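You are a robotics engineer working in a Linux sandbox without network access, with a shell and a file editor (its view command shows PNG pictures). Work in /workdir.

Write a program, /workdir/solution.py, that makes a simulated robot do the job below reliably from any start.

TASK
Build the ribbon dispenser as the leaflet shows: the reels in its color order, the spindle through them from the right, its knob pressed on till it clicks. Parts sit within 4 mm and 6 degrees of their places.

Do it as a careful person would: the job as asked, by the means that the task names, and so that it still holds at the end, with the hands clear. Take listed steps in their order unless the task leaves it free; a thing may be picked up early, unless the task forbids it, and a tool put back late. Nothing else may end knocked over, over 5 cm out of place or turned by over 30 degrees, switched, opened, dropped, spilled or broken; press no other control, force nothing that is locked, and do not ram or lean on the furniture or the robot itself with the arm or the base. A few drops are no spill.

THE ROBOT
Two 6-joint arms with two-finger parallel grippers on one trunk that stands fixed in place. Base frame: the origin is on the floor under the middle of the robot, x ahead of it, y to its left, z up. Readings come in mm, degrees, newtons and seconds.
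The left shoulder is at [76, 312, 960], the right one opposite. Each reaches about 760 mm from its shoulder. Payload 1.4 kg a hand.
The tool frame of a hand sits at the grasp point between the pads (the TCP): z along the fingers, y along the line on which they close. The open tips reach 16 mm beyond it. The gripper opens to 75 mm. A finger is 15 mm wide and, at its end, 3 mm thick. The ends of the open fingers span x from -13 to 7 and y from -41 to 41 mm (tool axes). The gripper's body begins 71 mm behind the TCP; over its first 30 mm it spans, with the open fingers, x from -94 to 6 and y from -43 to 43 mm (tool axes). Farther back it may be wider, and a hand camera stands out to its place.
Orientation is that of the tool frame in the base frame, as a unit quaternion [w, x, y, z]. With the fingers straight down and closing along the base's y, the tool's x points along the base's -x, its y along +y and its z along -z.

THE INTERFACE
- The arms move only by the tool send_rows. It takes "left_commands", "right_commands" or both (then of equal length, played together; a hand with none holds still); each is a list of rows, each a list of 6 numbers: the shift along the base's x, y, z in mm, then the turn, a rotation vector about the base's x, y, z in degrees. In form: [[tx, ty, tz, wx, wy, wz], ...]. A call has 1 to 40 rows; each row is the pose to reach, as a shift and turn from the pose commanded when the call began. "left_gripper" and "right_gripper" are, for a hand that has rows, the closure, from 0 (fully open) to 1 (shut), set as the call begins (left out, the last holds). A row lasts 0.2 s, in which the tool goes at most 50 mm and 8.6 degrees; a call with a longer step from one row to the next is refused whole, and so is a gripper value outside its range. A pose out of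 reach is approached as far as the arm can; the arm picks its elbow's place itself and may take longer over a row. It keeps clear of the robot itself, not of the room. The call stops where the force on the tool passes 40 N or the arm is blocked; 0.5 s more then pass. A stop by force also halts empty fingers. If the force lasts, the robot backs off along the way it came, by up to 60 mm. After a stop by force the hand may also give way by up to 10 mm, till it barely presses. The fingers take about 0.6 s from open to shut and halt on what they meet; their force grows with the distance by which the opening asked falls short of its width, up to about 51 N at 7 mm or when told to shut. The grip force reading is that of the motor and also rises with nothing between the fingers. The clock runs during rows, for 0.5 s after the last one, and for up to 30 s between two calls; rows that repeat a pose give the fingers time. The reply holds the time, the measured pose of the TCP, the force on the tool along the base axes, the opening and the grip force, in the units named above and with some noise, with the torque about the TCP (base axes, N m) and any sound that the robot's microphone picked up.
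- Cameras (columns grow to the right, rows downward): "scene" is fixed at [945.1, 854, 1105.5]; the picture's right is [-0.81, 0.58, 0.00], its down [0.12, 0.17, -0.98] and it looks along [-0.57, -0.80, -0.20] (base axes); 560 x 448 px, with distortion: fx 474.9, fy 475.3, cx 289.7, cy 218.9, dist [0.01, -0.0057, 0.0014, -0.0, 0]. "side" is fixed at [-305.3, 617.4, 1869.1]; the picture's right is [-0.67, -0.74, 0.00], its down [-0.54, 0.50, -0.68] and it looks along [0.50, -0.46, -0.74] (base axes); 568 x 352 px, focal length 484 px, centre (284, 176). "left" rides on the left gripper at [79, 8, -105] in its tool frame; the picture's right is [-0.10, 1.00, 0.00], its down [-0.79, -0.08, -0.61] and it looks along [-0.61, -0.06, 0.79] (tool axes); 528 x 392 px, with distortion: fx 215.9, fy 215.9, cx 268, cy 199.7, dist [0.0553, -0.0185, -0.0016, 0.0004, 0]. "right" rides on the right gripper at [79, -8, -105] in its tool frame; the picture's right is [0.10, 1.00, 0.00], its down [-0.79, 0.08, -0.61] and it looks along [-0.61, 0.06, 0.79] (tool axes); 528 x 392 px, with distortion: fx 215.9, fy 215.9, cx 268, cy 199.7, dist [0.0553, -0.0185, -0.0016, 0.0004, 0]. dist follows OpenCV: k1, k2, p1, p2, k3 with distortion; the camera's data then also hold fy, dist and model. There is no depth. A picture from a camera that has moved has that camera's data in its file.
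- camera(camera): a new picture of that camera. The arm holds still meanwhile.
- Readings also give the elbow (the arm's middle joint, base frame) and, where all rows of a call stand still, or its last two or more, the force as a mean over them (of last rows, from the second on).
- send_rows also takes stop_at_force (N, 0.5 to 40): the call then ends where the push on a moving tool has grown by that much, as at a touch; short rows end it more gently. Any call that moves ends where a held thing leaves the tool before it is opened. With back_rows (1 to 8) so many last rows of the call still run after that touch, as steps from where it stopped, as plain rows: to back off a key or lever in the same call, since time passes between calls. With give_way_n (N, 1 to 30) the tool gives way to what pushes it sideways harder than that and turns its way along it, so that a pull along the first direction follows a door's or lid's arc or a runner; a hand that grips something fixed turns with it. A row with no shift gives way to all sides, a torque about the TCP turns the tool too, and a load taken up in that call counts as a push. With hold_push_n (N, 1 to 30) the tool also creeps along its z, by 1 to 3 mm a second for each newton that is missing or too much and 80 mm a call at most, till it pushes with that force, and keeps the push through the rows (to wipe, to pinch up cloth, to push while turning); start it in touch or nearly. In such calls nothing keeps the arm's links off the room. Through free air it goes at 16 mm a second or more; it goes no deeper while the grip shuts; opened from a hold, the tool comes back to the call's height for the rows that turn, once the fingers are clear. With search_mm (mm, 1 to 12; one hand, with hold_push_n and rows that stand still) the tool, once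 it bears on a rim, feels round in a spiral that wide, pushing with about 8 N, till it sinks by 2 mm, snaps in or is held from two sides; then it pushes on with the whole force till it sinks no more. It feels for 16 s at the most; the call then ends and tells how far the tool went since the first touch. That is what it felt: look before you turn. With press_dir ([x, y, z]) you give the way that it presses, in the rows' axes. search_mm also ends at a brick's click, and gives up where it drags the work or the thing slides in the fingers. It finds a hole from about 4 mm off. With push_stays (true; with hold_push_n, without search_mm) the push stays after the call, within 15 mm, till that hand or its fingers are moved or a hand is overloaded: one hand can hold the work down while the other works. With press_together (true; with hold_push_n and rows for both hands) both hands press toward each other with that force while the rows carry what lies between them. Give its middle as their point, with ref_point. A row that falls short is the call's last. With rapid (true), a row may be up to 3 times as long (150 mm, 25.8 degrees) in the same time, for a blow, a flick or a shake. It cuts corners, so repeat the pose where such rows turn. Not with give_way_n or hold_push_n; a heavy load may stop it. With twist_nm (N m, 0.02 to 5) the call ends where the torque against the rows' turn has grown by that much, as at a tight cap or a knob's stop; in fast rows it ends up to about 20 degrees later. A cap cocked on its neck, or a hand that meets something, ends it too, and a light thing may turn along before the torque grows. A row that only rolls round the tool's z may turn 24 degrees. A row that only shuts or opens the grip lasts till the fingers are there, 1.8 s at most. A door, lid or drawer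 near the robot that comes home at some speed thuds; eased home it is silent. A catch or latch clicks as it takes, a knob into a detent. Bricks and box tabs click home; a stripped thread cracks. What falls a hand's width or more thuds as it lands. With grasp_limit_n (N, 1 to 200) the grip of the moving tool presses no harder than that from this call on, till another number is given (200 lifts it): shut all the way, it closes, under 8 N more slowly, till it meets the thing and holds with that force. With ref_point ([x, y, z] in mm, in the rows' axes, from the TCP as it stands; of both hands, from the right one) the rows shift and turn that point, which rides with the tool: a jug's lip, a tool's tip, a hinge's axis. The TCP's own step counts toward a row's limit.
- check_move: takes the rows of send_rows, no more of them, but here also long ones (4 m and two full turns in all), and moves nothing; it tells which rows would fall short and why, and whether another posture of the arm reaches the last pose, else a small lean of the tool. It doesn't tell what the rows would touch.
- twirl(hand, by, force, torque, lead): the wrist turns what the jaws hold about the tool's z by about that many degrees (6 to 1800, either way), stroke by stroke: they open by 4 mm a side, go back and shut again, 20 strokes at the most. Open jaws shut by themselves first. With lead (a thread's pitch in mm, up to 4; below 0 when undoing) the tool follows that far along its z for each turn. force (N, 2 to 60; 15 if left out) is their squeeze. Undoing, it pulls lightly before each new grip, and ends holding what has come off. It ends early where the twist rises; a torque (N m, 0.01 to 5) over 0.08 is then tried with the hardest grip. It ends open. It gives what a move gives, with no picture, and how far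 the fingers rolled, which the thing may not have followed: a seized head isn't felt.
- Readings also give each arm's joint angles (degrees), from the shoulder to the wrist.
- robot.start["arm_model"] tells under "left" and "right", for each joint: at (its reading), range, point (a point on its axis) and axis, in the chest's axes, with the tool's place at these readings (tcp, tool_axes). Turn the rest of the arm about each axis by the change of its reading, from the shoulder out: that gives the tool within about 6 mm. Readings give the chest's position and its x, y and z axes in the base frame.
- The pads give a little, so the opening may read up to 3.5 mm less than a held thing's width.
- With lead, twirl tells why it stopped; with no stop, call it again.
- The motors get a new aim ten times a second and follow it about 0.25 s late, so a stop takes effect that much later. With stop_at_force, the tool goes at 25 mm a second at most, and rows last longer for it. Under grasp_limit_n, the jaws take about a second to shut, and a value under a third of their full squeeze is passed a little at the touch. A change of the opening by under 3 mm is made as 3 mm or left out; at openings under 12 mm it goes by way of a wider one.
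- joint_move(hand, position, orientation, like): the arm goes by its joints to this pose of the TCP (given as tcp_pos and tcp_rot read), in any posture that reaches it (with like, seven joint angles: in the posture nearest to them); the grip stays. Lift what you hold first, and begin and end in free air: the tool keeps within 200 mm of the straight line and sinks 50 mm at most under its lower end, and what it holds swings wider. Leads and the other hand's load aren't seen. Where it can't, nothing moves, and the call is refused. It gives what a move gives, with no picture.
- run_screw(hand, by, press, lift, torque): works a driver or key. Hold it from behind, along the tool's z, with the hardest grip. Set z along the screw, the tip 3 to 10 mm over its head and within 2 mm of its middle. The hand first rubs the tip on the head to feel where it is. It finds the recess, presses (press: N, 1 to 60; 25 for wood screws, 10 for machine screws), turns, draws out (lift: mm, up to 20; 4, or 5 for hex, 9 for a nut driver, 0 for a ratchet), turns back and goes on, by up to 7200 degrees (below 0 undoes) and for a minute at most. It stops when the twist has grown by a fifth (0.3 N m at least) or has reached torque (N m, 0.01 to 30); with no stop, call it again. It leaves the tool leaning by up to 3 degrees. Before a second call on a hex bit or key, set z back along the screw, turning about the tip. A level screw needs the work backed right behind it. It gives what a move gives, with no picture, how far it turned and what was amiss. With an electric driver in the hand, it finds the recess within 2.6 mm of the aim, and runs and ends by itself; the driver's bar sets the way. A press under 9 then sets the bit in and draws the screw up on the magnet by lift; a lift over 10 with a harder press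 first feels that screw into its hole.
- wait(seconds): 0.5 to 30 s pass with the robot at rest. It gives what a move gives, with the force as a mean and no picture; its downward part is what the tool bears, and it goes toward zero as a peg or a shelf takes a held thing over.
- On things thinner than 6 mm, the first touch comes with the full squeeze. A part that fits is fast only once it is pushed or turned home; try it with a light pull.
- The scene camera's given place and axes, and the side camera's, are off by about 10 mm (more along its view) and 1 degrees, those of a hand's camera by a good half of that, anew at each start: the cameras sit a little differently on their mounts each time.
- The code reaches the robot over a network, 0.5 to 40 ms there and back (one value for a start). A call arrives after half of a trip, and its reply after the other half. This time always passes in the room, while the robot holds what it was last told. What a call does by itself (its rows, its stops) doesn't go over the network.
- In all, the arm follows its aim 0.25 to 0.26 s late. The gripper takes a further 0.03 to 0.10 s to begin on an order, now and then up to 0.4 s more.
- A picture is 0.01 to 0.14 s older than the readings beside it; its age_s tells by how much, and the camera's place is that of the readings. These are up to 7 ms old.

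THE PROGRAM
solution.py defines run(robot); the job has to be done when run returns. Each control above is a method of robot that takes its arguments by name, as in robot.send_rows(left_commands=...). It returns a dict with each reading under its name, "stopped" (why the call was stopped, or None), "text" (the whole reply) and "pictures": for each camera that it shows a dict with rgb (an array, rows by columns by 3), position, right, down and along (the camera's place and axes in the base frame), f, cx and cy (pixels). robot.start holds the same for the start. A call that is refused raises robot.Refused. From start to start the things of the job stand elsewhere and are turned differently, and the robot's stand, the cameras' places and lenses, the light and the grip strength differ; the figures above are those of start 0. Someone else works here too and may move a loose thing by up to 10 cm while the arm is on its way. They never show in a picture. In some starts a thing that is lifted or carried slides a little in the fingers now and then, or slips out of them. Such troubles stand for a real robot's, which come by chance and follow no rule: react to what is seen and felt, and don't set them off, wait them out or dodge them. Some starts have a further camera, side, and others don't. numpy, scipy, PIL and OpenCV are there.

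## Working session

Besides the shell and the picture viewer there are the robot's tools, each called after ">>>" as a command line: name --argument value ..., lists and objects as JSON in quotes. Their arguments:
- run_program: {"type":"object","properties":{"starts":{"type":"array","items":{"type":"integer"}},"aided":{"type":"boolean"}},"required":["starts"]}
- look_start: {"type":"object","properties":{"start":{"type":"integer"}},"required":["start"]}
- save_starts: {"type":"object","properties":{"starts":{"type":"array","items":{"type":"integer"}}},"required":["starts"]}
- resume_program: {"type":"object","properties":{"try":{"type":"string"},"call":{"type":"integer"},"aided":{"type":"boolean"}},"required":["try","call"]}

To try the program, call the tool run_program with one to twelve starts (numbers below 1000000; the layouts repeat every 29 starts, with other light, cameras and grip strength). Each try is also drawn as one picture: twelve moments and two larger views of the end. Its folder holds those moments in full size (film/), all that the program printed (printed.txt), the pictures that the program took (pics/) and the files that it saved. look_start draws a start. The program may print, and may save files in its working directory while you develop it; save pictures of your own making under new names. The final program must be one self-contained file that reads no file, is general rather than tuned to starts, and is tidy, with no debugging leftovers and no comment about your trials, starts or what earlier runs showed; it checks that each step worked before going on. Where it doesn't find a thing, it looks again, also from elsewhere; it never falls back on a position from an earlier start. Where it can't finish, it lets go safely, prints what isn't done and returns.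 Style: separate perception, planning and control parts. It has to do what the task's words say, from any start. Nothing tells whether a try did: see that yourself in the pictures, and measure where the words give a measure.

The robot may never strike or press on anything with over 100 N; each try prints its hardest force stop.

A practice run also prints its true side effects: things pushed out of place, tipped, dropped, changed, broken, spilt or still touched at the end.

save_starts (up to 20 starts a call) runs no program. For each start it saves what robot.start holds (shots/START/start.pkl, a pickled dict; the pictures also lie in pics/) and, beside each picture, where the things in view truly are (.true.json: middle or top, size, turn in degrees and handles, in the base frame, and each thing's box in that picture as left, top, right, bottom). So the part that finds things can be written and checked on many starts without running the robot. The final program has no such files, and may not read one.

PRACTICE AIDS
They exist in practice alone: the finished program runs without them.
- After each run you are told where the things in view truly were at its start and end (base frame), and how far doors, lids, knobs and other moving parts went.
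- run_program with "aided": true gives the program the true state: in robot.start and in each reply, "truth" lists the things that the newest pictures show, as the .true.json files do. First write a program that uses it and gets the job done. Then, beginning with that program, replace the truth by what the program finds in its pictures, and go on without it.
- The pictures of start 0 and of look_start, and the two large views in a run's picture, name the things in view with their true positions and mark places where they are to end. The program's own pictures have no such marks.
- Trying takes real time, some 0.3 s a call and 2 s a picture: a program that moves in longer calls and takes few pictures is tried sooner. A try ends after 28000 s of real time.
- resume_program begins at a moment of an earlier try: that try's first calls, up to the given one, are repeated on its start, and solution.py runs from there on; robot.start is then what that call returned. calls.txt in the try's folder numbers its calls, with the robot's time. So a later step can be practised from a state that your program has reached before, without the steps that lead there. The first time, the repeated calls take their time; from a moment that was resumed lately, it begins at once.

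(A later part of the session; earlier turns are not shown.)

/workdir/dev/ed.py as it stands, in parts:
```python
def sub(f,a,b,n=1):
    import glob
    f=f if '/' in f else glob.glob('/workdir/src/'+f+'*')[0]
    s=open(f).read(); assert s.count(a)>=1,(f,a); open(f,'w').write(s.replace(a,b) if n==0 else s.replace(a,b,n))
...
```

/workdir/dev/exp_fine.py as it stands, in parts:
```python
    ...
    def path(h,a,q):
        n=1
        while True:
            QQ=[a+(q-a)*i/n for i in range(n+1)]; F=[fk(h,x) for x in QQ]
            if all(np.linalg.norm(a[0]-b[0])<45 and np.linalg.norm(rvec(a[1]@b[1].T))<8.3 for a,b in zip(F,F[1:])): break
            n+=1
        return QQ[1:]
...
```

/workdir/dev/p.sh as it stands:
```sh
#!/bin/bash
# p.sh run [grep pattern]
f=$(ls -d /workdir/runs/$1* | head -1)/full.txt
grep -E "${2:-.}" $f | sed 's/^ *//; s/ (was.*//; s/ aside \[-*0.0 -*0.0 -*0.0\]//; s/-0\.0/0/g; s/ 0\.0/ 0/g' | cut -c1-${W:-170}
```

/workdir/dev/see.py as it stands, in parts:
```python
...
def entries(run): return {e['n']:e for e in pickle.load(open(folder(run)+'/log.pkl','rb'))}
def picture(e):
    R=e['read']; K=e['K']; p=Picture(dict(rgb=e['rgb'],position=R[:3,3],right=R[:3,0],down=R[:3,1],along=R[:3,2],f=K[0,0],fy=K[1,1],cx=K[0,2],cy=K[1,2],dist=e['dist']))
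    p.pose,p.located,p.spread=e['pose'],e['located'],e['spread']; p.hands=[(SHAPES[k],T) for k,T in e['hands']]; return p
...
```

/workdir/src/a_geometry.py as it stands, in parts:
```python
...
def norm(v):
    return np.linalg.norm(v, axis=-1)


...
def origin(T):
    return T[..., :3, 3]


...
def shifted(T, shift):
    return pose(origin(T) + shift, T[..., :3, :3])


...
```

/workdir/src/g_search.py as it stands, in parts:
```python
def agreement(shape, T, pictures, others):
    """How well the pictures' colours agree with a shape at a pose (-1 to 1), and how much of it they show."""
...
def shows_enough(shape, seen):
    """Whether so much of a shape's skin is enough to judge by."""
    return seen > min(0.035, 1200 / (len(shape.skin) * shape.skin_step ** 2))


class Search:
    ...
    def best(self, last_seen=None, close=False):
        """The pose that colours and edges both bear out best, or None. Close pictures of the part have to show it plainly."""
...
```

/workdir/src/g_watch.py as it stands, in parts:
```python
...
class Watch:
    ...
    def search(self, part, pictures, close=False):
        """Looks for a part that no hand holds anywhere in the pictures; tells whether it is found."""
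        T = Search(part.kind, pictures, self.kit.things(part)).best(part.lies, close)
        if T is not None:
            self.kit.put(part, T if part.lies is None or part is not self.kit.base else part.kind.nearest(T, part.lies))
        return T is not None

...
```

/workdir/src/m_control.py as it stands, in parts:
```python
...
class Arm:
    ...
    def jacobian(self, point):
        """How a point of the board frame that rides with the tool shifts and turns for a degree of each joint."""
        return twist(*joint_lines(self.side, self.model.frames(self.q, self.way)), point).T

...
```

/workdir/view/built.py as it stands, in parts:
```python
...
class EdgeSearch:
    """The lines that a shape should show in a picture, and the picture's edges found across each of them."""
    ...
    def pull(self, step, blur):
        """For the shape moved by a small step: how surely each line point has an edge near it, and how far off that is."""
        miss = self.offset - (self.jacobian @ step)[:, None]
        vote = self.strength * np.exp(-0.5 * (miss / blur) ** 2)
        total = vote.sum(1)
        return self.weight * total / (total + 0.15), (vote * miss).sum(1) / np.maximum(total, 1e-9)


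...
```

View /workdir/view/a.png

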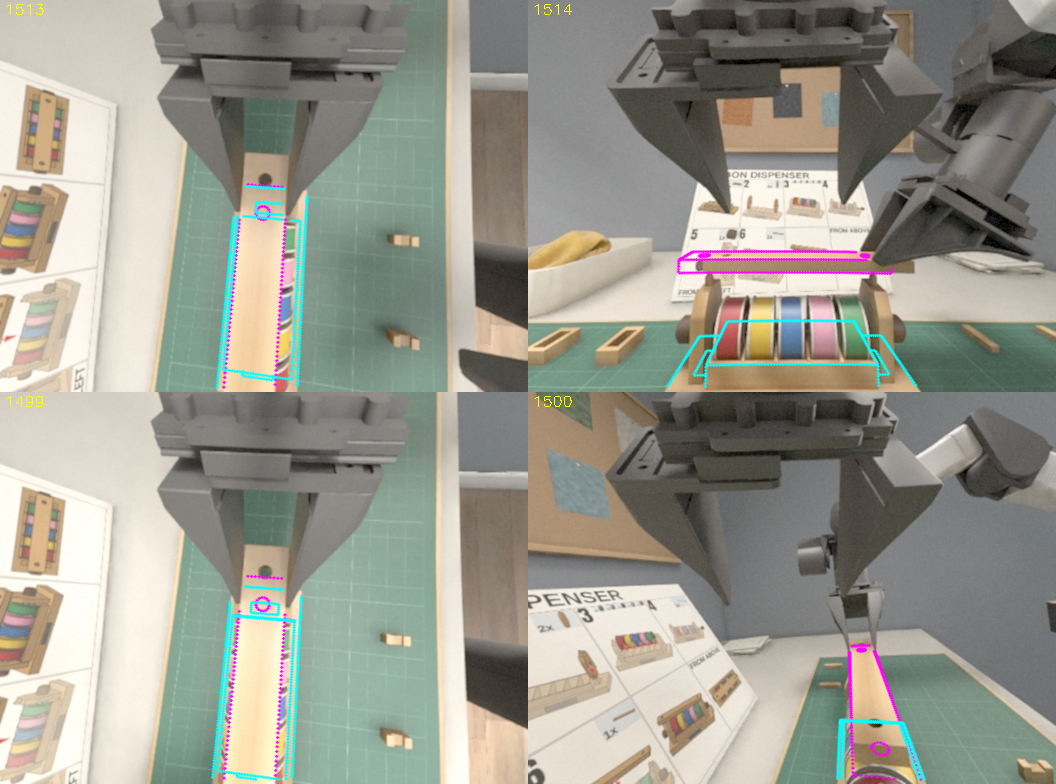

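```bash
cd /workdir && cat src/e_fitting.py src/g_watch.py src/g_search.py
```

```text
def in_sight(picture, points, others):
    """Which points of the board frame the picture shows, with the hands and other things in the way."""
    local = apply(inverse(picture.pose), points)
    shown = (local[:, 2] > 20) & (norm(local[:, :2]) < 1.7 * local[:, 2]) & picture.inside(picture.pixels(local), 4)
    for shape, T in list(others) + picture.hands:
        if shown.any():
            back = inverse(T)
            shown[shown] = ~shape.hides(apply(back, origin(picture.pose)), apply(back, points[shown]), 1.5)
    return shown


class EdgeSearch:
    """The lines that a shape should show in a picture, and the picture's edges found across each of them."""

    STEP = 0.5

    def __init__(self, picture, shape, T, others, reach):
        rows = shape.outline(apply(inverse(T), origin(picture.pose)))
        rows = rows[in_sight(picture, apply(T, shape.edge[rows]), others)]
        points = apply(T, shape.edge[rows])
        self.uv = picture.project(points)
        gradient = np.stack([picture.project(points + 0.1 * axis) - self.uv for axis in np.eye(3)], -1) * 10
        tangent = (gradient @ (shape.tangent[rows] @ T[:3, :3].T)[:, :, None])[..., 0]
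        self.weight = np.minimum(norm(tangent) * shape.length[rows] / 3, 1)
        tangent = unit(tangent)
        self.across = tangent[:, ::-1] * [1, -1]
        slope = (self.across[:, None] @ gradient)[:, 0]
        self.jacobian = np.c_[slope, np.radians(np.cross(points - origin(T), slope))]
        steps = np.arange(-reach - 1.5, reach + 1.6, self.STEP)
        self.offset = self.strength = np.zeros((0, len(steps) - 4))
        if len(rows):
            left, right = shape.left[rows] @ T[:3, :3].T, shape.right[rows] @ T[:3, :3].T
            sight = origin(picture.pose) - points
            inward = -np.sign((slope * (left + right)).sum(1)) * ((sight * left).sum(1) * (sight * right).sum(1) < 0)
            self._find_edges(picture, steps, tangent, shape.edge_colour[rows], inward)

    def _find_edges(self, picture, steps, tangent, colour, inward):
        """Bare steel shows by its hue, not by its glints; an edge with a foreign colour on its inner side counts for little."""
        line = self.uv[:, None] + steps[:, None] * self.across[:, None]
        profile = sum(picture.sample(picture.smooth, line + k * tangent[:, None]) for k in (-1.2, 0, 1.2)) / 3
        steel = colour == COLOURS.index("grey")
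        profile[steel] *= (150 / (profile[steel].mean(2, keepdims=True) + 10)) ** 0.85
        inner = picture.lookup(picture.colours, line[:, 2:-2] + 1.5 * (inward[:, None] * self.across)[:, None])
        foreign = (AFFINITY[colour[:, None], inner] < 0) & ((colour >= 0) & (inward != 0))[:, None]
        change = norm(profile[:, 2:] - profile[:, :-2])
        before, at, after = change[:, :-2], change[:, 1:-1], change[:, 2:]
        peak = (at > before) & (at >= after)
        self.offset = steps[2:-2] + peak * self.STEP * (after - before) / (2 * np.maximum(2 * at - before - after, 1e-6))
        contrast = at / (norm(profile[:, 2:-2]) + 40)
        self.strength = peak * contrast ** 2 / (contrast ** 2 + np.where(steel, 0.04, 0.08)[:, None] ** 2) * np.where(foreign, 0.15, 1)

    def pull(self, step, blur):
        """For the shape moved by a small step: how surely each line point has an edge near it, and how far off that is."""
        miss = self.offset - (self.jacobian @ step)[:, None]
        vote = self.strength * np.exp(-0.5 * (miss / blur) ** 2)
        total = vote.sum(1)
        return self.weight * total / (total + 0.15), (vote * miss).sum(1) / np.maximum(total, 1e-9)


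def stiffness(spread, axes=np.eye(3)):
    """The information matrix of a pose known to these spreads along and about the given axes."""
    both = np.kron(np.eye(2), axes[:3, :3])
    return both @ np.diag(1 / np.square(np.asarray(spread, float))) @ both.T


class Fit:
    """A shape's pose as the edges in some pictures give it, from a start near it and a prior belief."""

    # The points of one edge err alike, so each counts for less than a measurement of its own.
    TRUST = 0.3

    def __init__(self, shape, start, pictures, others, prior, blurs=(3, 2, 1.2, 0.7)):
        self.pose = start
        for blur in blurs:
            searches = [EdgeSearch(picture, shape, self.pose, others, np.ceil(2 * blur + 1)) for picture in pictures]
            J = np.vstack([search.jacobian for search in searches])
            step, away, trust = np.zeros(6), difference(self.pose, start), self.TRUST / max(blur, 1)
            for _ in range(6):
                weight, miss = np.hstack([search.pull(step, blur) for search in searches])
                information = trust * J.T @ (J * weight[:, None]) + prior
                step += np.linalg.solve(information, trust * J.T @ (weight * miss) - prior @ (away + step))
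            self.pose = nudged(self.pose, step)
        self.support = weight.sum() / max(sum(search.weight.sum() for search in searches), 1)
        self.spread = np.sqrt(np.diag(np.linalg.inv(information)))


class Seen(Enum):
    THERE = "about where it was"
    HIDDEN = "too little in view to tell"
    GONE = "not where it was"


class Watch:
    """Takes pictures, and keeps what is known of the arms and of the kit in step with them."""

    def __init__(self, rig, kit):
        self.rig, self.kit = rig, kit

    def calibrate(self, sights):
        """Finds the board and each arm's errors from the first sights, a list for each arm."""
        models = [arm.model for arm in self.rig.arms]
        costs = [model.calibrate(own) for model, own in zip(models, sights)]
        if min(len(model.samples) for model in models) < 3:
            raise GiveUp("the mat's grid is not found")
        for model, own, shift in zip(models, sights, agree_on_squares(models, costs)):
            model.rebase(pose(shift))
            for q, way, picture in own:
                picture.pose = shifted(picture.pose, shift) if picture.located else model.camera(q, way)
                picture.hands = hand_shapes(picture.pose @ inverse(model.mount), 75, False)

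    def _keep_up_with_board(self, picture, expected):
        """A camera that is found well beside its expected pose means that the loose board has shifted, for both arms alike."""
        miss = difference(picture.pose, expected) * [1, 1, 0, 0, 0, 1]
        if norm(miss[:2]) > 5 + 2 * norm(picture.spread[:2]) or abs(miss[5]) > 0.9:
            for arm in self.rig.arms:
                arm.model.rebase(nudged(expected, miss) @ inverse(expected))

    def look(self, arm):
        sight = self.rig.sight(arm)
        picture, other = sight.picture, self.rig.other(arm)
        expected = arm.model.camera(sight.q, sight.way)
        locate(picture, expected)
        if picture.located:
            self._keep_up_with_board(picture, expected)
            arm.model.learn(sight)
        picture.hands = hand_shapes(arm.tool(), arm.opening, False) + [body[:2] for body in arm_bodies(other, other.q, other.opening)]
        return picture

    def search(self, part, pictures, close=False):
        """Looks for a part that no hand holds anywhere in the pictures; tells whether it is found."""
        T = Search(part.kind, pictures, self.kit.things(part)).best(part.lies, close)
        if T is not None:
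            self.kit.put(part, T if part.lies is None or part is not self.kit.base else part.kind.nearest(T, part.lies))
        return T is not None

    def _lying(self, part, kind, pictures, others):
        """The likeliest fit of a part that no hand holds, near where it was."""
        kit, T = self.kit, part.lies
        found = findings(kind, T, pictures, others)
        if part is not kit.base:
            found.append(Finding(kind, T, pictures, others, unmoved(kind), 0.1 if len(pictures) > 1 else 0.2))
            found += seat_findings(kind, T, kit.home(part), kit.way_in(part), pictures, others) if kit.guided(part) else []
        if not most_likely(found).sure or part is kit.base and most_likely(found).support < 0.6:
            found += [finding for step in (EX, -EX, EY, -EY) for finding in findings(kind, shifted(T, 6 * step), pictures, others)]
        return most_likely(found)

    def follow(self, part, pictures):
        """Brings a part's pose up to date, in the hand if it is held. The base is seen together with its posts once they stand."""
        kit, T = self.kit, part.pose
        framed = part is kit.base and all(post.seated for post in kit.posts)
        kind, others = (FRAME_KIND, kit.things(part, *kit.posts)) if framed else (part.kind, kit.things(part))
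        if not shows_enough(kind.shape, agreement(kind.shape, T, pictures, others)[1]):
            return Seen.HIDDEN
        best = held_finding(part, pictures, others) if part.holder else self._lying(part, kind, pictures, others)
        if not best.sure:
            return Seen.GONE
        if part.holder:
            part.in_hand = inverse(part.holder.tool()) @ kind.nearest(best.pose, T)
        else:
            kit.put(part, kind.nearest(best.pose, T))
        return Seen.THERE
def agreement(shape, T, pictures, others):
    """How well the pictures' colours agree with a shape at a pose (-1 to 1), and how much of it they show."""
    points, normals = apply(T, shape.skin - 0.8 * shape.normal), shape.normal @ T[:3, :3].T
    total = seen = 0
    for picture in pictures:
        facing = (unit(origin(picture.pose) - points) * normals).sum(1)
        rows = np.flatnonzero(facing > 0.25)
        rows = rows[in_sight(picture, points[rows] + 2.5 * normals[rows], others)]
        says = AFFINITY[shape.colour[rows], picture.lookup(picture.colours, picture.project(points[rows]))]
        total += facing[rows] @ np.where(shape.colour[rows] == COLOURS.index("grey"), np.maximum(says, -0.3), says)
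        seen += facing[rows].sum()
    return total / max(seen, 1), seen / len(points)


def shows_enough(shape, seen):
    """Whether so much of a shape's skin is enough to judge by."""
    return seen > min(0.035, 1200 / (len(shape.skin) * shape.skin_step ** 2))


class Search:
    """Looks for one kind of part among the pixels that no known thing explains, in whatever pose it lies."""

    FIELD = np.mgrid[TABLE_FRONT:320:7, -520:480:7, 0:1].reshape(3, -1).T.astype(float)
    LEVELS = (-3, 8, 18, 35, 55)
    RIM = [(Shape([(box(x, y, [TABLE_TOP, 0]), "wood")], skin_step=60), np.eye(4)) for s in (1, -1) for x, y in
           [([154 * s, 160 * s], [y, y + 120]) for y in range(-420, 420, 120)] + [([x, x + 80], [414 * s, 420 * s]) for x in range(-160, 160, 80)]]

    def __init__(self, kind, pictures, known):
        self.kind, self.pictures, self.known = kind, pictures, known
        self.random = np.random.default_rng(len(pictures))
        shape = kind.shape
        main, rest = np.flatnonzero(shape.colour == kind.colour), np.flatnonzero(shape.colour != kind.colour)
        self.rows = np.r_[self.random.permutation(main)[:70], self.random.permutation(rest)[:50]]
        self.layer = (shape.colour[self.rows] != kind.colour).astype(int)
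        self.marked = shape.skin[main]
        self.evidence = [self._evidence(picture) for picture in pictures]

    def _evidence(self, picture):
        """What each pixel says for the part's colour and for grey. Known things, the floor and wide areas of one colour say nothing."""
        ahead = picture.on_plane(np.mgrid[4:picture.width:8, 4:picture.height:8].T, TABLE_TOP)[..., 0]
        free = ~picture.covered(self.known + picture.hands + self.RIM) & (cv2.resize(ahead, (picture.width, picture.height)) > TABLE_FRONT)
        layers = []
        for colour, size in ((self.kind.colour, norm(self.marked.std(0))), (COLOURS.index("grey"), 15)):
            says = (AFFINITY[colour][picture.colours] * free).astype(np.float32)
            around = cv2.blur(cv2.blur((says > 0).astype(np.float32), (int(3 * size),) * 2), (int(3 * size),) * 2)
            layers.append(np.where(says > 0, says * np.clip(2 - 2.5 * around, 0, 1), says))
        return np.dstack(layers + [free.astype(np.float32)])

    def _shown(self, k, points):
        """The evidence of one picture at points of the board frame, and whether it has any."""
        picture = self.pictures[k]
        local = apply(inverse(picture.pose), points)
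        uv = picture.pixels(local)
        inside = picture.inside(uv) & (norm(local[..., :2]) < 1.7 * local[..., 2]) & (local[..., 2] < 600)
        return picture.lookup(self.evidence[k], uv) * inside[..., None]

    def seeds(self):
        """Points of space that have the part's colour in most of the pictures that show them."""
        points = np.vstack([self.FIELD + z * EZ for z in self.LEVELS])
        points = points[(LEAFLET.distance(points) > 0) & ((points[:, 2] < 20) | (abs(points[:, :2]) < MAT_HALF).all(1))]
        evidence = sum(self._shown(k, points) for k in range(len(self.pictures)))
        share = evidence[:, 0] / (evidence[:, 2] + 1.5)
        best = np.argsort(-share)[:1500]
        return points[best[share[best] > max(0.1, 0.4 * share.max())]]

    def scores(self, poses):
        shape = self.kind.shape
        points = apply(poses, (shape.skin - 0.8 * shape.normal)[self.rows])
        normals = shape.normal[self.rows] @ np.swapaxes(poses[:, :3, :3], 1, 2)
        total = np.zeros(len(poses))
        for k, picture in enumerate(self.pictures):
            rows = np.flatnonzero(self._shown(k, points[:, ::20])[..., 2].any(1))
            says = self._shown(k, points[rows])[:, np.arange(len(self.rows)), self.layer]
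            total[rows] += (np.maximum((unit(origin(picture.pose) - points[rows]) * normals[rows]).sum(-1), 0) * says).sum(1)
        floor = np.where((abs(points[..., :2]) < MAT_HALF + 6).all(-1), 0, TABLE_TOP)
        lowest = (points[..., 2] - floor).min(1)
        unlikely = np.clip(np.maximum(-lowest - 1, (lowest - 3) / 20) / 10, 0, 0.5) + (LEAFLET.distance(origin(poses)) < -10)
        return total - abs(total) * unlikely

    def guesses(self, seeds, count=2500):
        random, rests = self.random, self.kind.rests
        poses = turn(EZ, random.uniform(0, 360, count)) @ rests[random.integers(len(rests), size=count)]
        loose = random.random((count, 1)) < 0.3
        poses = nudged(poses, random.normal(size=(count, 6)) * [0, 0, 0, 15, 15, 0] * loose)
        marks = apply(poses, self.marked[random.integers(len(self.marked), size=(count, 1))])[:, 0]
        return shifted(poses, (seeds[random.integers(len(seeds), size=count)] - marks) * np.where(loose, 1, [1, 1, 0]))

    def candidates(self):
        """A few unlike poses that explain the colours best."""
        seeds = self.seeds()
        if not len(seeds):
            return []
        poses = self.guesses(seeds)
        scores = self.scores(poses)
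        poses = self._varied(poses[np.argsort(-scores)[:900]], 32, 0.4)
        lever = 60 / self.kind.shape.radius
        for size in (7, 5, 4, 3.5, 3, 2, 1.5, 1):
            steps = self.random.normal(size=(len(poses), 30, 6)) * size * [1, 1, 0.5, lever, lever, lever]
            steps *= self.random.random(steps.shape) < 0.6
            steps[:, 0] = 0
            if size == 4:
                steps = np.outer(np.arange(0, 360, 3), np.r_[0 * EZ, EZ]) + 0 * steps[:, :1]
            tries = nudged(poses[:, None], steps)
            scores = self.scores(tries.reshape(-1, 4, 4)).reshape(len(poses), -1)
            poses = self._varied(tries[np.arange(len(poses)), scores.argmax(1)][np.argsort(-scores.max(1))], 10 + int(3 * size), 0.05)
        return self._varied(poses, 10, 0.3)

    def _varied(self, poses, count, share):
        """The first of some poses that differ by a share of the part's size; no one place may take many of them."""
        shape, kept = self.kind.shape, []
        most = count // 2 if shape.radius > 50 else count // 5
        for T in poses:
            near = [other for other in kept if norm(apply(other, shape.middle) - apply(T, shape.middle)) < 2.5 * min(shape.radius, 40)]
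            if len(kept) < count and len(near) < most and all(apart(self.kind, T, other) > share * min(shape.radius, 40) for other in near):
                kept.append(T)
        return np.array(kept)

    def best(self, last_seen=None, close=False):
        """The pose that colours and edges both bear out best, or None. Close pictures of the part have to show it plainly."""
        found = []
        for T in [*self.candidates(), *[last_seen] * (last_seen is not None), *[SPINDLE_ON_RESTS] * (self.kind is SPINDLE_KIND)]:
            pictures = nearest_pictures(self.pictures, self.kind.shape, T, self.known)
            found += findings(self.kind, T, pictures, self.known) if pictures else []
        found = [finding for finding in found if finding.pose[0, 3] > TABLE_FRONT and finding.pose[2, 3] > TABLE_TOP]
        if not found:
            return None
        best = most_likely(found)
        starts = [best.pose @ pose(step) for step in np.vstack([np.eye(3), -np.eye(3)]) * 5]
        for T in starts + [best.pose @ turn(axis, 90) for axis in (EX, EY, -EX) if self.kind is KNOB_KIND]:
            found += findings(self.kind, T, best.pictures, self.known, (2, 1.2, 0.7))
        best = most_likely(found)
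        if not best.sure or best.support < 0.42 or best.seen < 0.05 or close and (best.seen < 0.11 * len(self.pictures) or best.colours < 0.3):
            return None
        T = facing(self.kind, best.pose, self.pictures, self.known)
        return most_likely(findings(self.kind, T, best.pictures, self.known, (1.2, 0.7))).pose


class Finding:
    """A part's fit under one belief, and how well the pictures bear it out. A likelier belief gets a head start."""

    def __init__(self, kind, T, pictures, others, prior, head_start=0.0, blurs=(3, 2, 1.2, 0.7)):
        fit = Fit(kind.shape, T, pictures, others, prior, blurs)
        self.pose, self.pictures, self.support = fit.pose, pictures, fit.support
        self.colours, self.seen = agreement(kind.shape, fit.pose, pictures, others)
        self.worth = (self.colours + 2 * self.support) * self.seen ** 0.1 + head_start
        self.sure = shows_enough(kind.shape, self.seen) and (self.colours > 0.2 and self.support > 0.35 or self.colours > 0 and self.support > 0.55)


def most_likely(found):
    return max(found, key=lambda finding: finding.worth)


def unmoved(kind, axes=np.eye(3), scale=1):
    """The belief that a part is within a millimetre of where it was."""
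    return stiffness(np.repeat([1, 57 / kind.shape.radius], 3) * scale, axes)


def base_findings(kind, T, pictures, others, blurs=(3, 2, 1.2, 0.7)):
    """Fits of the base, which always stands level: shifted freely, and about where it was."""
    start = pose(origin(T) * [1, 1, 0], frame(EZ, T[:3, 1]))
    return [Finding(kind, start, pictures, others, stiffness([shift, shift, 0.05, 0.05, 0.05, yaw]), head_start, blurs)
            for shift, yaw, head_start in ((5, 5, 0), (0.8, 0.3, 0.1))]


def findings(kind, T, pictures, others, blurs=(3, 2, 1.2, 0.7)):
    """Fits of a part that no hand holds: in any pose near T, and resting level."""
    if kind in (BASE_KIND, FRAME_KIND):
        return base_findings(kind, T, pictures, others, blurs)
    free, level = Finding(kind, T, pictures, others, stiffness([5, 5, 2, 5, 5, 8]), 0, blurs), stiffness([5, 5, 0.05, 0.05, 0.05, 8])
    head_start = 0.15 if len(pictures) > 1 else 0.3
    return [free] + [Finding(kind, rest, pictures, others, level, head_start, blurs) for rest in rests_near(kind, free.pose)]


def seat_findings(kind, T, home, way_in, pictures, others):
    """Fits of a part that its seat guides: at home, and slid back along its way in."""
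    home = kind.nearest(home, T)
    sliding = unmoved(kind)
    sliding[:3, :3] -= 0.95 * np.outer(way_in, way_in)
    slid = Finding(kind, shifted(home, way_in * min(way_in @ (origin(T) - origin(home)), 0)), pictures, others, sliding, 0.25)
    return [Finding(kind, home, pictures, others, unmoved(kind, scale=0.7), 0.3)] + [slid] * bool(way_in @ (origin(slid.pose) - origin(home)) < 0)


def held_finding(part, pictures, others):
    """The likeliest fit of a held part: as it was, slid or turned between the pads, or askew. One picture alone is easily misread."""
    kind, tool = part.kind, part.holder.tool()
    slid, lead = stiffness([4, 0.7, 4, 0.6, 8, 0.6], tool), 0.03 if len(pictures) > 1 else max(0.2, 8 / kind.shape.radius)
    best = most_likely([Finding(kind, part.pose, pictures, others, unmoved(kind, tool, [1, 0.7, 1, 0.6, 1, 0.6]), 0.07 + lead),
                        Finding(kind, tool @ squared(part.in_hand, part.grasp), pictures, others, slid),
                        Finding(kind, part.pose, pictures, others, stiffness([4, 1.5, 4, 3, 8, 3], tool), -0.15)])
    slides = [pose(step * axis) for axis in (EX, EZ) for step in (-4, 4)] + [turn(EY, angle * 50 / max(kind.shape.radius, 50)) for angle in (-7, 7)]
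    for _ in range(4):
        starts = tool @ np.array(slides) @ inverse(tool) @ best.pose
        other = most_likely([Finding(kind, start, pictures, others, slid, blurs=(2, 1.2, 0.7)) for start in starts])
        if other.worth < best.worth + lead * best.sure:
            break
        best = other
    return best


def hole_contrast(T, pictures, others, depth, radius):
    """How much darker the middle of a face across a part's z is than a ring round it; None if no picture shows it."""
    normal = T[:3, 2] * np.sign(depth)
    middle, ring = (apply(T, circle(r, depth, 8)) for r in (1.2, radius))
    contrasts = []
    for picture in pictures:
        if unit(origin(picture.pose) - middle[0]) @ normal > 0.35 and in_sight(picture, middle + 3 * normal, others).all():
            dark, light = (np.median(picture.sample(picture.smooth, picture.project(points)[None]).mean(2)) + 5 for points in (middle, ring))
            contrasts.append(np.log(light / dark))
    return np.median(contrasts) if contrasts else None


def facing(kind, T, pictures, others):
    """Of two poses with nearly the same outline, the right one: by the knob's hole, and as the posts stand in their holders."""
    if kind is KNOB_KIND:
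        pictures = nearest_pictures(pictures, KNOB, T, others)
        ends = [hole_contrast(T, pictures, others, depth, 7.5) for depth in (-10, 10)]
        votes = [0 if contrast is None else contrast - 0.15 for contrast in ends]
        return T @ turn(EX, 180) if votes[1] > votes[0] else T
    if kind is POST_KIND and T[2, 2] > 0.7 and T[1, 1] < 0:
        return T @ turn(EZ, 180)
    return T


def apart(kind, A, B):
    """How far the farthest corner of a part lies from where it would at the other pose."""
    corners = kind.shape.corners[::1 + len(kind.shape.corners) // 24]
    return norm(apply(kind.nearest(A, B), corners) - apply(B, corners)).max()


def nearest_pictures(pictures, shape, T, others, count=5):
    """The pictures that show a thing largest."""
    points = apply(T, shape.sketch)
    worth = np.array([in_sight(p, points, others).mean() / norm(origin(p.pose) - points.mean(0)) ** 2 for p in pictures])
    return [pictures[k] for k in np.argsort(-worth)[:count] if worth[k] > 0]


def rests_near(kind, T):
    """The poses near T in which a part would rest level on the mat or on the table beside it."""
    floor = 0 if (abs(apply(T, kind.shape.middle)[:2]) < MAT_HALF + 8).all() else TABLE_TOP
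    rests = []
    if kind is SPINDLE_KIND and abs(origin(T) - origin(SPINDLE_ON_RESTS))[[0, 2]].max() < 6 and abs(T[1, 2]) > 0.99:
        return [pose([*T[:2, 3], SPINDLE_ON_RESTS[2, 3]], turn_onto(T[:3, 2], T[:3, 2] * [1, 1, 0]) @ T[:3, :3])]
    for rest in kind.rests:
        alike = T @ kind.symmetries
        up = (alike[:, :3, :3] @ rest[2, :3])[np.argmax(alike[:, 2, :3] @ rest[2, :3])]
        if kind.round:
            axis = T[:3, 2] * [1, 1, 0] if abs(rest[2, 2]) < 0.5 else 0 * EZ
            level = turn_onto(T[:3, 2], unit(axis) + EZ * rest[2, 2] * (1 if axis.any() else np.sign(T[2, 2] * rest[2, 2])))
        else:
            level = turn_onto(up, EZ)
        lever = kind.shape.radius * (0.4 if kind is KNOB_KIND else 1)
        if np.radians(norm(rotvec(level))) * lever < 14 and abs(T[2, 3] - rest[2, 3] - floor) < 6:
            rests.append(pose([*T[:2, 3], rest[2, 3] + floor], level @ T[:3, :3]))
    return rests
```

```bash
cd /workdir && dev/p.sh 039_start29 | grep -n -i "rail" | head -40 | cut -c1-220; cat dev/off.py
```

```text
2:[40] top rail at [170.3 -338.1 1.7]
132:[526] top rail moved [16.7 32.0 -1.6 -10.4 9.9 -90.0]
134:[542] top rail moved [-1.9 19.1 0 0 0 -127.9]
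136:[556] top rail moved [21.7 37.9 -3.0 -1.1 -3.0 -132.0]
137:[556] PLAN top rail: right w30 yaw43 tilt28 direct cost 4.2  0.3s
184:top rail: the top rail does not find its way in
185:[688] PLAN top rail: right w30 yaw89 tilt29 direct cost 0  0.3s
231:top rail: the top rail does not find its way in
232:[800] PLAN top rail: right w30 yaw87 tilt29 direct cost 0  0.3s
279:top rail: the top rail does not find its way in
280:[910] PLAN top rail: right w30 yaw88 tilt30 direct cost 0  0.4s
324:top rail: the top rail does not find its way in
325:[1052] PLAN top rail: right w30 yaw88 tilt30 direct cost 0  0.4s
370:top rail: the top rail does not find its way in
371:[1167] PLAN top rail: right w30 yaw89 tilt31 direct cost 0  0.3s
416:top rail: the top rail does not find its way in
417:[1288] PLAN top rail: right w30 yaw86 tilt31 direct cost 0  0.3s
462:top rail: the top rail does not find its way in
463:[1412] PLAN top rail: right w30 yaw86 tilt32 direct cost 0  0.3s
509:top rail: the top rail does not find its way in
510:GIVEUP too many setbacks with the top rail
from see import *
class NoRobot:
    def __init__(s): s.start=pickle.load(open('/workdir/shots/0/start.pkl','rb')); s.n=0
def offline(run,name,n=None):
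    b=Builder(NoRobot()); restore(b,folder(run)+f'/state_{name}.pkl')
    if n:
        E=entries(run)
        for k in sorted(E):
            if k<=n:
                a=[a for a in b.rig.arms if a.name==E[k]['arm']][0]; a.q,a.way,a.opening=E[k]['q'],E[k]['way'],E[k]['opening']
        for p in [b.kit.base]+b.kit.parts: p.lies=E[n]['parts'][p.name]
    return b
def hold(b,part,arm): part.in_hand=inverse(arm.tool())@part.lies; part.holder=arm; arm.load=part
```

```bash
cd /workdir && dev/p.sh 039_start29 | sed -n 128,146p | cut -c1-220; grep -n camera runs/039_start29/calls.txt | awk '$1>500 && $1<590' | cut -d: -f2 | tr '\n' ';'; cat dev/see.py | head -50; cat src/c_shapes.py | sed -n 1,75p
```

```text
[491] heard: snap
[500] SEATED knob tips [-0.3 -0.7 -0.5] turn [0.5 0 0.3] base [0.2 -0.1 0]
== saved 8 call 500 t 930 real 813
[509] RAKE right from [169.0 -337.7 3.0] at [174.4 -395.7 3.5] [-1.0 0.2 0] 90.0 to [147.1 -368.8 6.0] turn -92
[526] top rail moved [16.7 32.0 -1.6 -10.4 9.9 -90.0]
[526] RAKE right from [163.8 -336.8 4.4] at [165.3 -408.1 3.5] [-1.0 0.2 0] 70.0 to [156.2 -354.0 6.0] turn -58
[542] top rail moved [-1.9 19.1 0 0 0 -127.9]
[542] RAKE right from [154.4 -334.9 6.0] at [143.7 -420.2 3.5] [-1.0 0.3 0] 90.0 to [149.0 -364.9 6.0] turn -74
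[556] top rail moved [21.7 37.9 -3.0 -1.1 -3.0 -132.0]
[556] PLAN top rail: right w30 yaw43 tilt28 direct cost 4.2  0.3s
[564] grasped, opening 29.1
[573] measured tips [1.8 -0.7 48.7 2.2 -0.7 45.9] turn [1.0 0.1 0.1] base [-0.2 0 0]
[576] aimed in 3, J2, hover 3.0 tips [-0.4 -0.3 11.6 0.2 -0.3 12.4] turn [-0.3 0 0.2]
[582] measured tips [-0.3 -2.3 14.9 0.4 -2.3 15.4] turn [-0.2 0.2 0.2] base [-0.1 2.1 0]
[590] aimed in 8, J2, hover 5.6 tips [0.7 -0.4 13.0 -0.1 -0.4 11.0] turn [0.7 0.4 -0.3]
[591] line -> tips [-0.1 1.5 13.9 0.2 1.5 11.8] turn [0.7 -0.2 0.1] F [-0.7 -0.4 0.7]
[592] line -> tips [0.3 5.1 17.5 0.8 5.2 11.1] turn [2.2 -0.5 0.2] F [-1.7 -2.0 3.2]
[593] line -> tips [-0.3 -1.2 15.8 -0.6 -1.2 16.7] turn [-0.3 0.2 -0.1] F [0.1 -0.4 -0.4]
[595] aimed in 2, J2, hover 6.2 tips [0.2 0.1 12.4 0 0.1 11.6] turn [0.3 -0.2 -0.1]
50 123.6 s camera;56 135.3 s camera;57 135.4 s camera;500 930.1 s camera;505 945.7 s camera;509 956.5 s camera;514 973.2 s camera;522 990.6 s camera;526 1003.0 s camera;530 1008.9 s camera;538 1030.3 s camera;542 1041.1 s camera;546 1047.2 s camera;552 1066.4 s camera;556 1076.6 s camera;560 1084.2 s camera;562 1087.1 s camera;566 1092.3 s camera;572 1105.5 s camera;573 1105.6 s camera;577 1111.2 s camera;581 1116.4 s camera;582 1116.5 s camera;"""usage: see.py run part r call call ... : crops round a part with the fitted outlines"""
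from drive import *
from crop import crop
KIT=Kit(); BY={p.name:p for p in [KIT.base]+KIT.parts}
def folder(run): return sorted(glob.glob(f'/workdir/runs/{run}*'))[0]
def entries(run): return {e['n']:e for e in pickle.load(open(folder(run)+'/log.pkl','rb'))}
def picture(e):
    R=e['read']; K=e['K']; p=Picture(dict(rgb=e['rgb'],position=R[:3,3],right=R[:3,0],down=R[:3,1],along=R[:3,2],f=K[0,0],fy=K[1,1],cx=K[0,2],cy=K[1,2],dist=e['dist']))
    p.pose,p.located,p.spread=e['pose'],e['located'],e['spread']; p.hands=[(SHAPES[k],T) for k,T in e['hands']]; return p
def name_of(s): return [n for n in BY if n.startswith(s)][0]
if __name__=='__main__':
    E=entries(sys.argv[1]); names=[name_of(s) for s in sys.argv[2].split(',')]; r=float(sys.argv[3]); ims=[]; size=int(os.environ.get('S',300))
    for n in sys.argv[4:]:
        e=E[int(n)]; p=picture(e); T=e['parts'][names[0]]
        items=[(BY[k].shape,e['parts'][k]) for k in names if e['parts'][k] is not None]*(not os.environ.get('RAW'))+(p.hands[:2] if os.environ.get('F') else [])
        at=apply(T,eval(os.environ.get('AT','[0,0,0]')))
        ims.append(lab(crop(p,at,r,size,items) if r else overlay(p,items,1),n))
    mont(ims,int(os.environ.get('C',4)),'/workdir/view/a.png')
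# ======================================================================================
# Shapes: things are unions of convex pieces. They serve for seeing and for keeping clear.
# ======================================================================================

COLOURS = ("mat", "grey", "dull", "wood", "brown", "red", "yellow", "blue", "pink", "green")


def box(x, y, z):
    return np.array([(a, b, c) for a in x for b in y for c in z], float)


def circle(radius, z, count=32):
    a = np.arange(count) * 2 * np.pi / count
    return np.c_[radius * np.cos(a), radius * np.sin(a), np.full(count, float(z))]


def lathe(*rings, count=32):
    """The corners of a piece that is round about z, from pairs of radius and z."""
    return np.vstack([circle(radius, z, count) for radius, z in rings])


def rectangle(x, y, z):
    return box(x, y, [z])[[0, 1, 3, 2]]


def along(start, end, step):
    count = max(1, int(round(norm(end - start) / step)))
    return start + np.outer((np.arange(count) + 0.5) / count, end - start)


class Shape:
    """pieces: (corners, colour) of convex solids. marks: (closed line, outward normal) of holes and rings on their faces.

    paint gives the colours of points of the skin where a piece has more than one.
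    """

    EDGE_STEP = 2.5

    def __init__(self, pieces, marks=(), skin_step=6.0, paint=None):
        self.planes, self.bounds, lines, skin = [], [], [], []
        for corners, colour in pieces:
            hull = ConvexHull(corners)
            self.planes.append(np.unique(np.round(hull.equations, 4), axis=0))
            self.bounds.append(np.array([corners.min(0), corners.max(0)]))
            lines += [line + (-1 if paint else COLOURS.index(colour),) for line in self._edges(hull)]
            skin += [(point, normal, colour) for point, normal in self._skin(hull, skin_step)]
        for line, normal in marks:
            lines += [(a, b, normal, normal, False, -1) for a, b in zip(line, np.roll(line, -1, 0))]
        self.pieces, self.marks, self.skin_step = [corners for corners, _ in pieces], marks, skin_step
        self.corners = np.vstack(self.pieces)
        self.low, self.high = self.corners.min(0), self.corners.max(0)
        self.middle = (self.low + self.high) / 2
        self.radius = norm(self.corners - self.middle).max()
        samples = [(p, unit(b - a), min(norm(b - a), self.EDGE_STEP), *rest) for a, b, *rest in lines for p in along(a, b, self.EDGE_STEP)]
        self.edge, self.tangent, self.length, self.left, self.right, self.smooth, self.edge_colour = map(np.array, zip(*samples))
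        points, normals, colours = map(np.array, zip(*skin))
        outer = self.distance(points + 0.3 * normals) > 0
        self.skin, self.normal, self.colour = points[outer], normals[outer], colours[outer]
        self.colour = np.array([COLOURS.index(colour) for colour in (paint(self.skin) if paint else self.colour)])
        self.sketch = self.skin[::1 + len(self.skin) // 20]
        cloud = np.vstack([self.corners, self.edge[~self.smooth], self.skin])
        self.cloud = cloud[np.unique(np.round(cloud / skin_step), axis=0, return_index=True)[1]]

    @staticmethod
    def _edges(hull):
        normals = hull.equations[:, :3]
        for face, neighbours in enumerate(hull.neighbors):
            for k, other in enumerate(neighbours):
                bend = angle_between(normals[face], normals[other])
                if other > face and bend > 0.5:
                    yield *hull.points[np.delete(hull.simplices[face], k)], normals[face], normals[other], bend < 31

    @staticmethod
    def _skin(hull, step):
        random = np.random.default_rng(0)
```

```bash
cd /workdir && S=330 C=3 python3 dev/see.py 039_start29 top 130 552 556 560 562 566 573
```

```text
(no output)
```

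View /workdir/view/a.png

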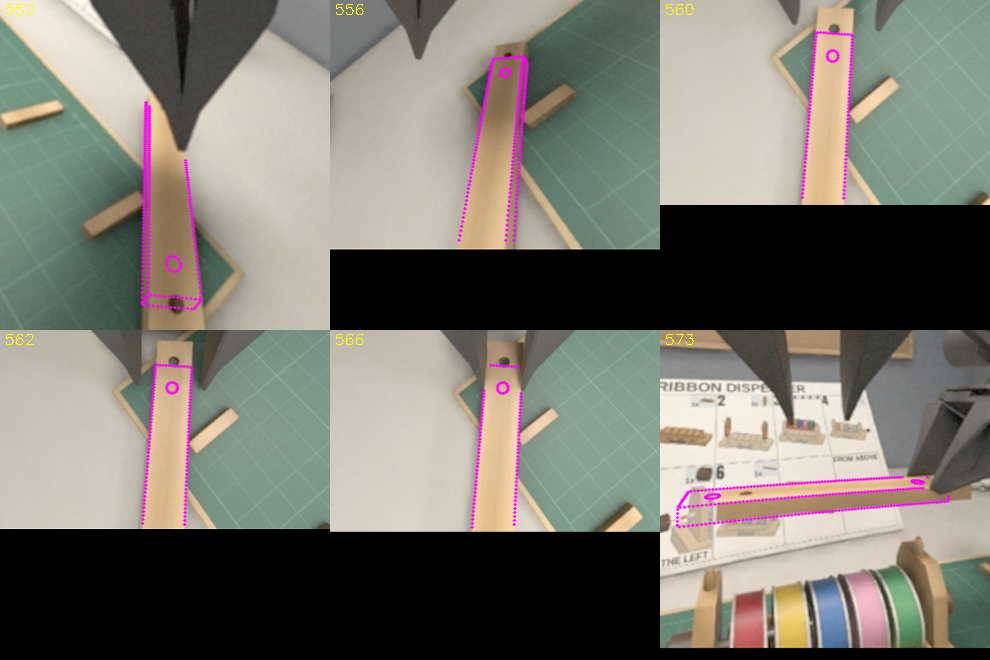

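```bash
cd /workdir && cat dev/ed.py && python3 - <<'E'
import sys; sys.path.insert(0,'dev')
from ed import *
sub('g_search','''def hole_contrast(''','''def lengthwise(T, pictures, others):
    """The rail's long edges don't tell where along them it is: slides it to where its ends and holes show clearly best."""
    def worth(at):
        searches = [EdgeSearch(picture, RAIL, at, others, 4) for picture in pictures]
        return sum((search.pull(np.zeros(6), 1.3)[0] - 0.45 * search.weight) @ (abs(search.jacobian[:, :3] @ T[:3, 1]) > 0.02) for search in searches)

    shifts = np.arange(-44, 45, 2.0)
    poses = shifted(T, np.outer(shifts, T[:3, 1]))
    worths, far = np.array([worth(at) for at in poses]), abs(shifts) > 4
    return poses[np.argmax(worths)] if worths[far].max() > max(worths[~far].max(), 0) + 2 else T


def hole_contrast(''')
E
cat > dev/t.py <<'E'
from off import *
import time
for run in sys.argv[1:]:
    E=entries(run); out=[]
    for n,e in E.items():
        T=e['parts']['top rail']
        if T is None or n<60: continue
        p=picture(e)
        others=[(BY[k].shape,t) for k,t in e['parts'].items() if t is not None and k!='top rail']+[(s,np.eye(4)) for s in FIXTURES]
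        if norm(origin(T)-origin(p.pose))>260 or not shows_enough(RAIL,agreement(RAIL,T,[p],others)[1]): continue
        t=time.time(); r=[]
        for s in (0,19,-13):
            T2=lengthwise(shifted(T,s*T[:3,1]),[p],others); r.append(int(round((origin(T2)-origin(T))@T[:3,1])))
        out.append(f"{n}:{r[0]}/{r[1]}/{r[2]}")
        if len(out)>24: break
    print(run,' '.join(out),f'{(time.time()-t)/3:.2f}s')
E
cd dev && python3 t.py 039_start29 039_start35 039_start37 039_start38 039_start53 038_start6
```

```text
def sub(f,a,b,n=1):
    import glob
    f=f if '/' in f else glob.glob('/workdir/src/'+f+'*')[0]
    s=open(f).read(); assert s.count(a)>=1,(f,a); open(f,'w').write(s.replace(a,b) if n==0 else s.replace(a,b,n))
def between(f,a,b,new):
    import glob
    f=f if '/' in f else glob.glob('/workdir/src/'+f+'*')[0]
    s=open(f).read(); i=s.index(a); j=s.index(b,i+1) if b else len(s); open(f,'w').write(s[:i]+new+s[j:])
039_start29 127:0/-1/-1 129:0/-1/-1 133:0/-1/-1 505:0/-1/-1 509:0/-1/-1 514:0/-1/-1 526:0/1/1 530:0/-1/-1 538:0/1/1 542:0/1/1 546:0/-1/-1 556:-20/-19/-19 560:-22/-21/-21 562:-22/-21/-21 566:-20/-21/-21 572:-22/-21/-21 573:-22/-23/-23 577:-22/-21/-21 581:-22/-23/-23 582:-22/-21/-21 596:-22/-23/-23 600:-22/-23/-23 601:-22/-23/-23 611:-22/-23/-23 615:-22/-23/-23 0.09s
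039_start35 128:0/-1/-1 224:0/-1/-1 497:0/1/1 501:0/1/1 505:0/1/1 512:0/-1/-1 516:0/1/1 520:0/-1/-1 522:0/1/1 526:0/1/1 533:0/1/1 542:0/1/1 550:0/1/1 556:0/1/1 560:0/-1/-1 0.14s
039_start37 375:0/-1/-1 395:0/1/1 407:0/1/1 492:0/-3/-3 517:0/-1/-1 521:0/1/1 525:0/1/1 534:0/-1/-1 538:0/-1/-1 543:0/1/1 550:0/1/1 554:0/1/1 559:0/1/1 568:0/-1/-1 572:0/1/1 577:0/-1/-1 585:0/-1/-1 589:0/-1/-1 593:0/1/1 601:0/-1/-1 605:0/-1/-1 609:0/1/1 611:0/-1/-1 614:0/1/1 618:0/-1/-1 0.08s
039_start38 227:0/19/-13 229:0/19/-13 236:0/19/-13 389:0/19/-13 502:0/-1/-1 506:0/-1/-1 510:0/-1/-1 517:0/1/1 521:0/-1/-1 525:0/1/1 534:0/-1/-1 538:0/1/1 542:0/1/1 557:0/1/1 563:0/1/1 568:0/-1/-1 577:0/1/1 578:0/-1/-1 584:0/-1/-1 588:0/1/1 0.14s
039_start53 538:0/-1/-1 541:0/1/1 558:0/1/1 560:0/5/5 565:0/-1/-1 574:0/1/1 575:0/1/1 583:0/-1/-1 587:0/-1/-13 596:0/19/-13 603:0/-1/-1 606:0/1/1 0.14s
038_start6 139:0/1/1 143:0/1/1 259:0/1/1 261:0/-1/-1 266:0/1/1 540:0/1/1 544:0/-1/-1 548:0/-1/-1 554:0/-1/-1 557:0/-1/-1 561:0/-1/-1 563:0/-1/-1 566:0/-1/-1 573:0/-1/-1 584:0/-1/-1 592:0/1/1 598:0/-1/-1 601:0/-1/-1 0.13s
```

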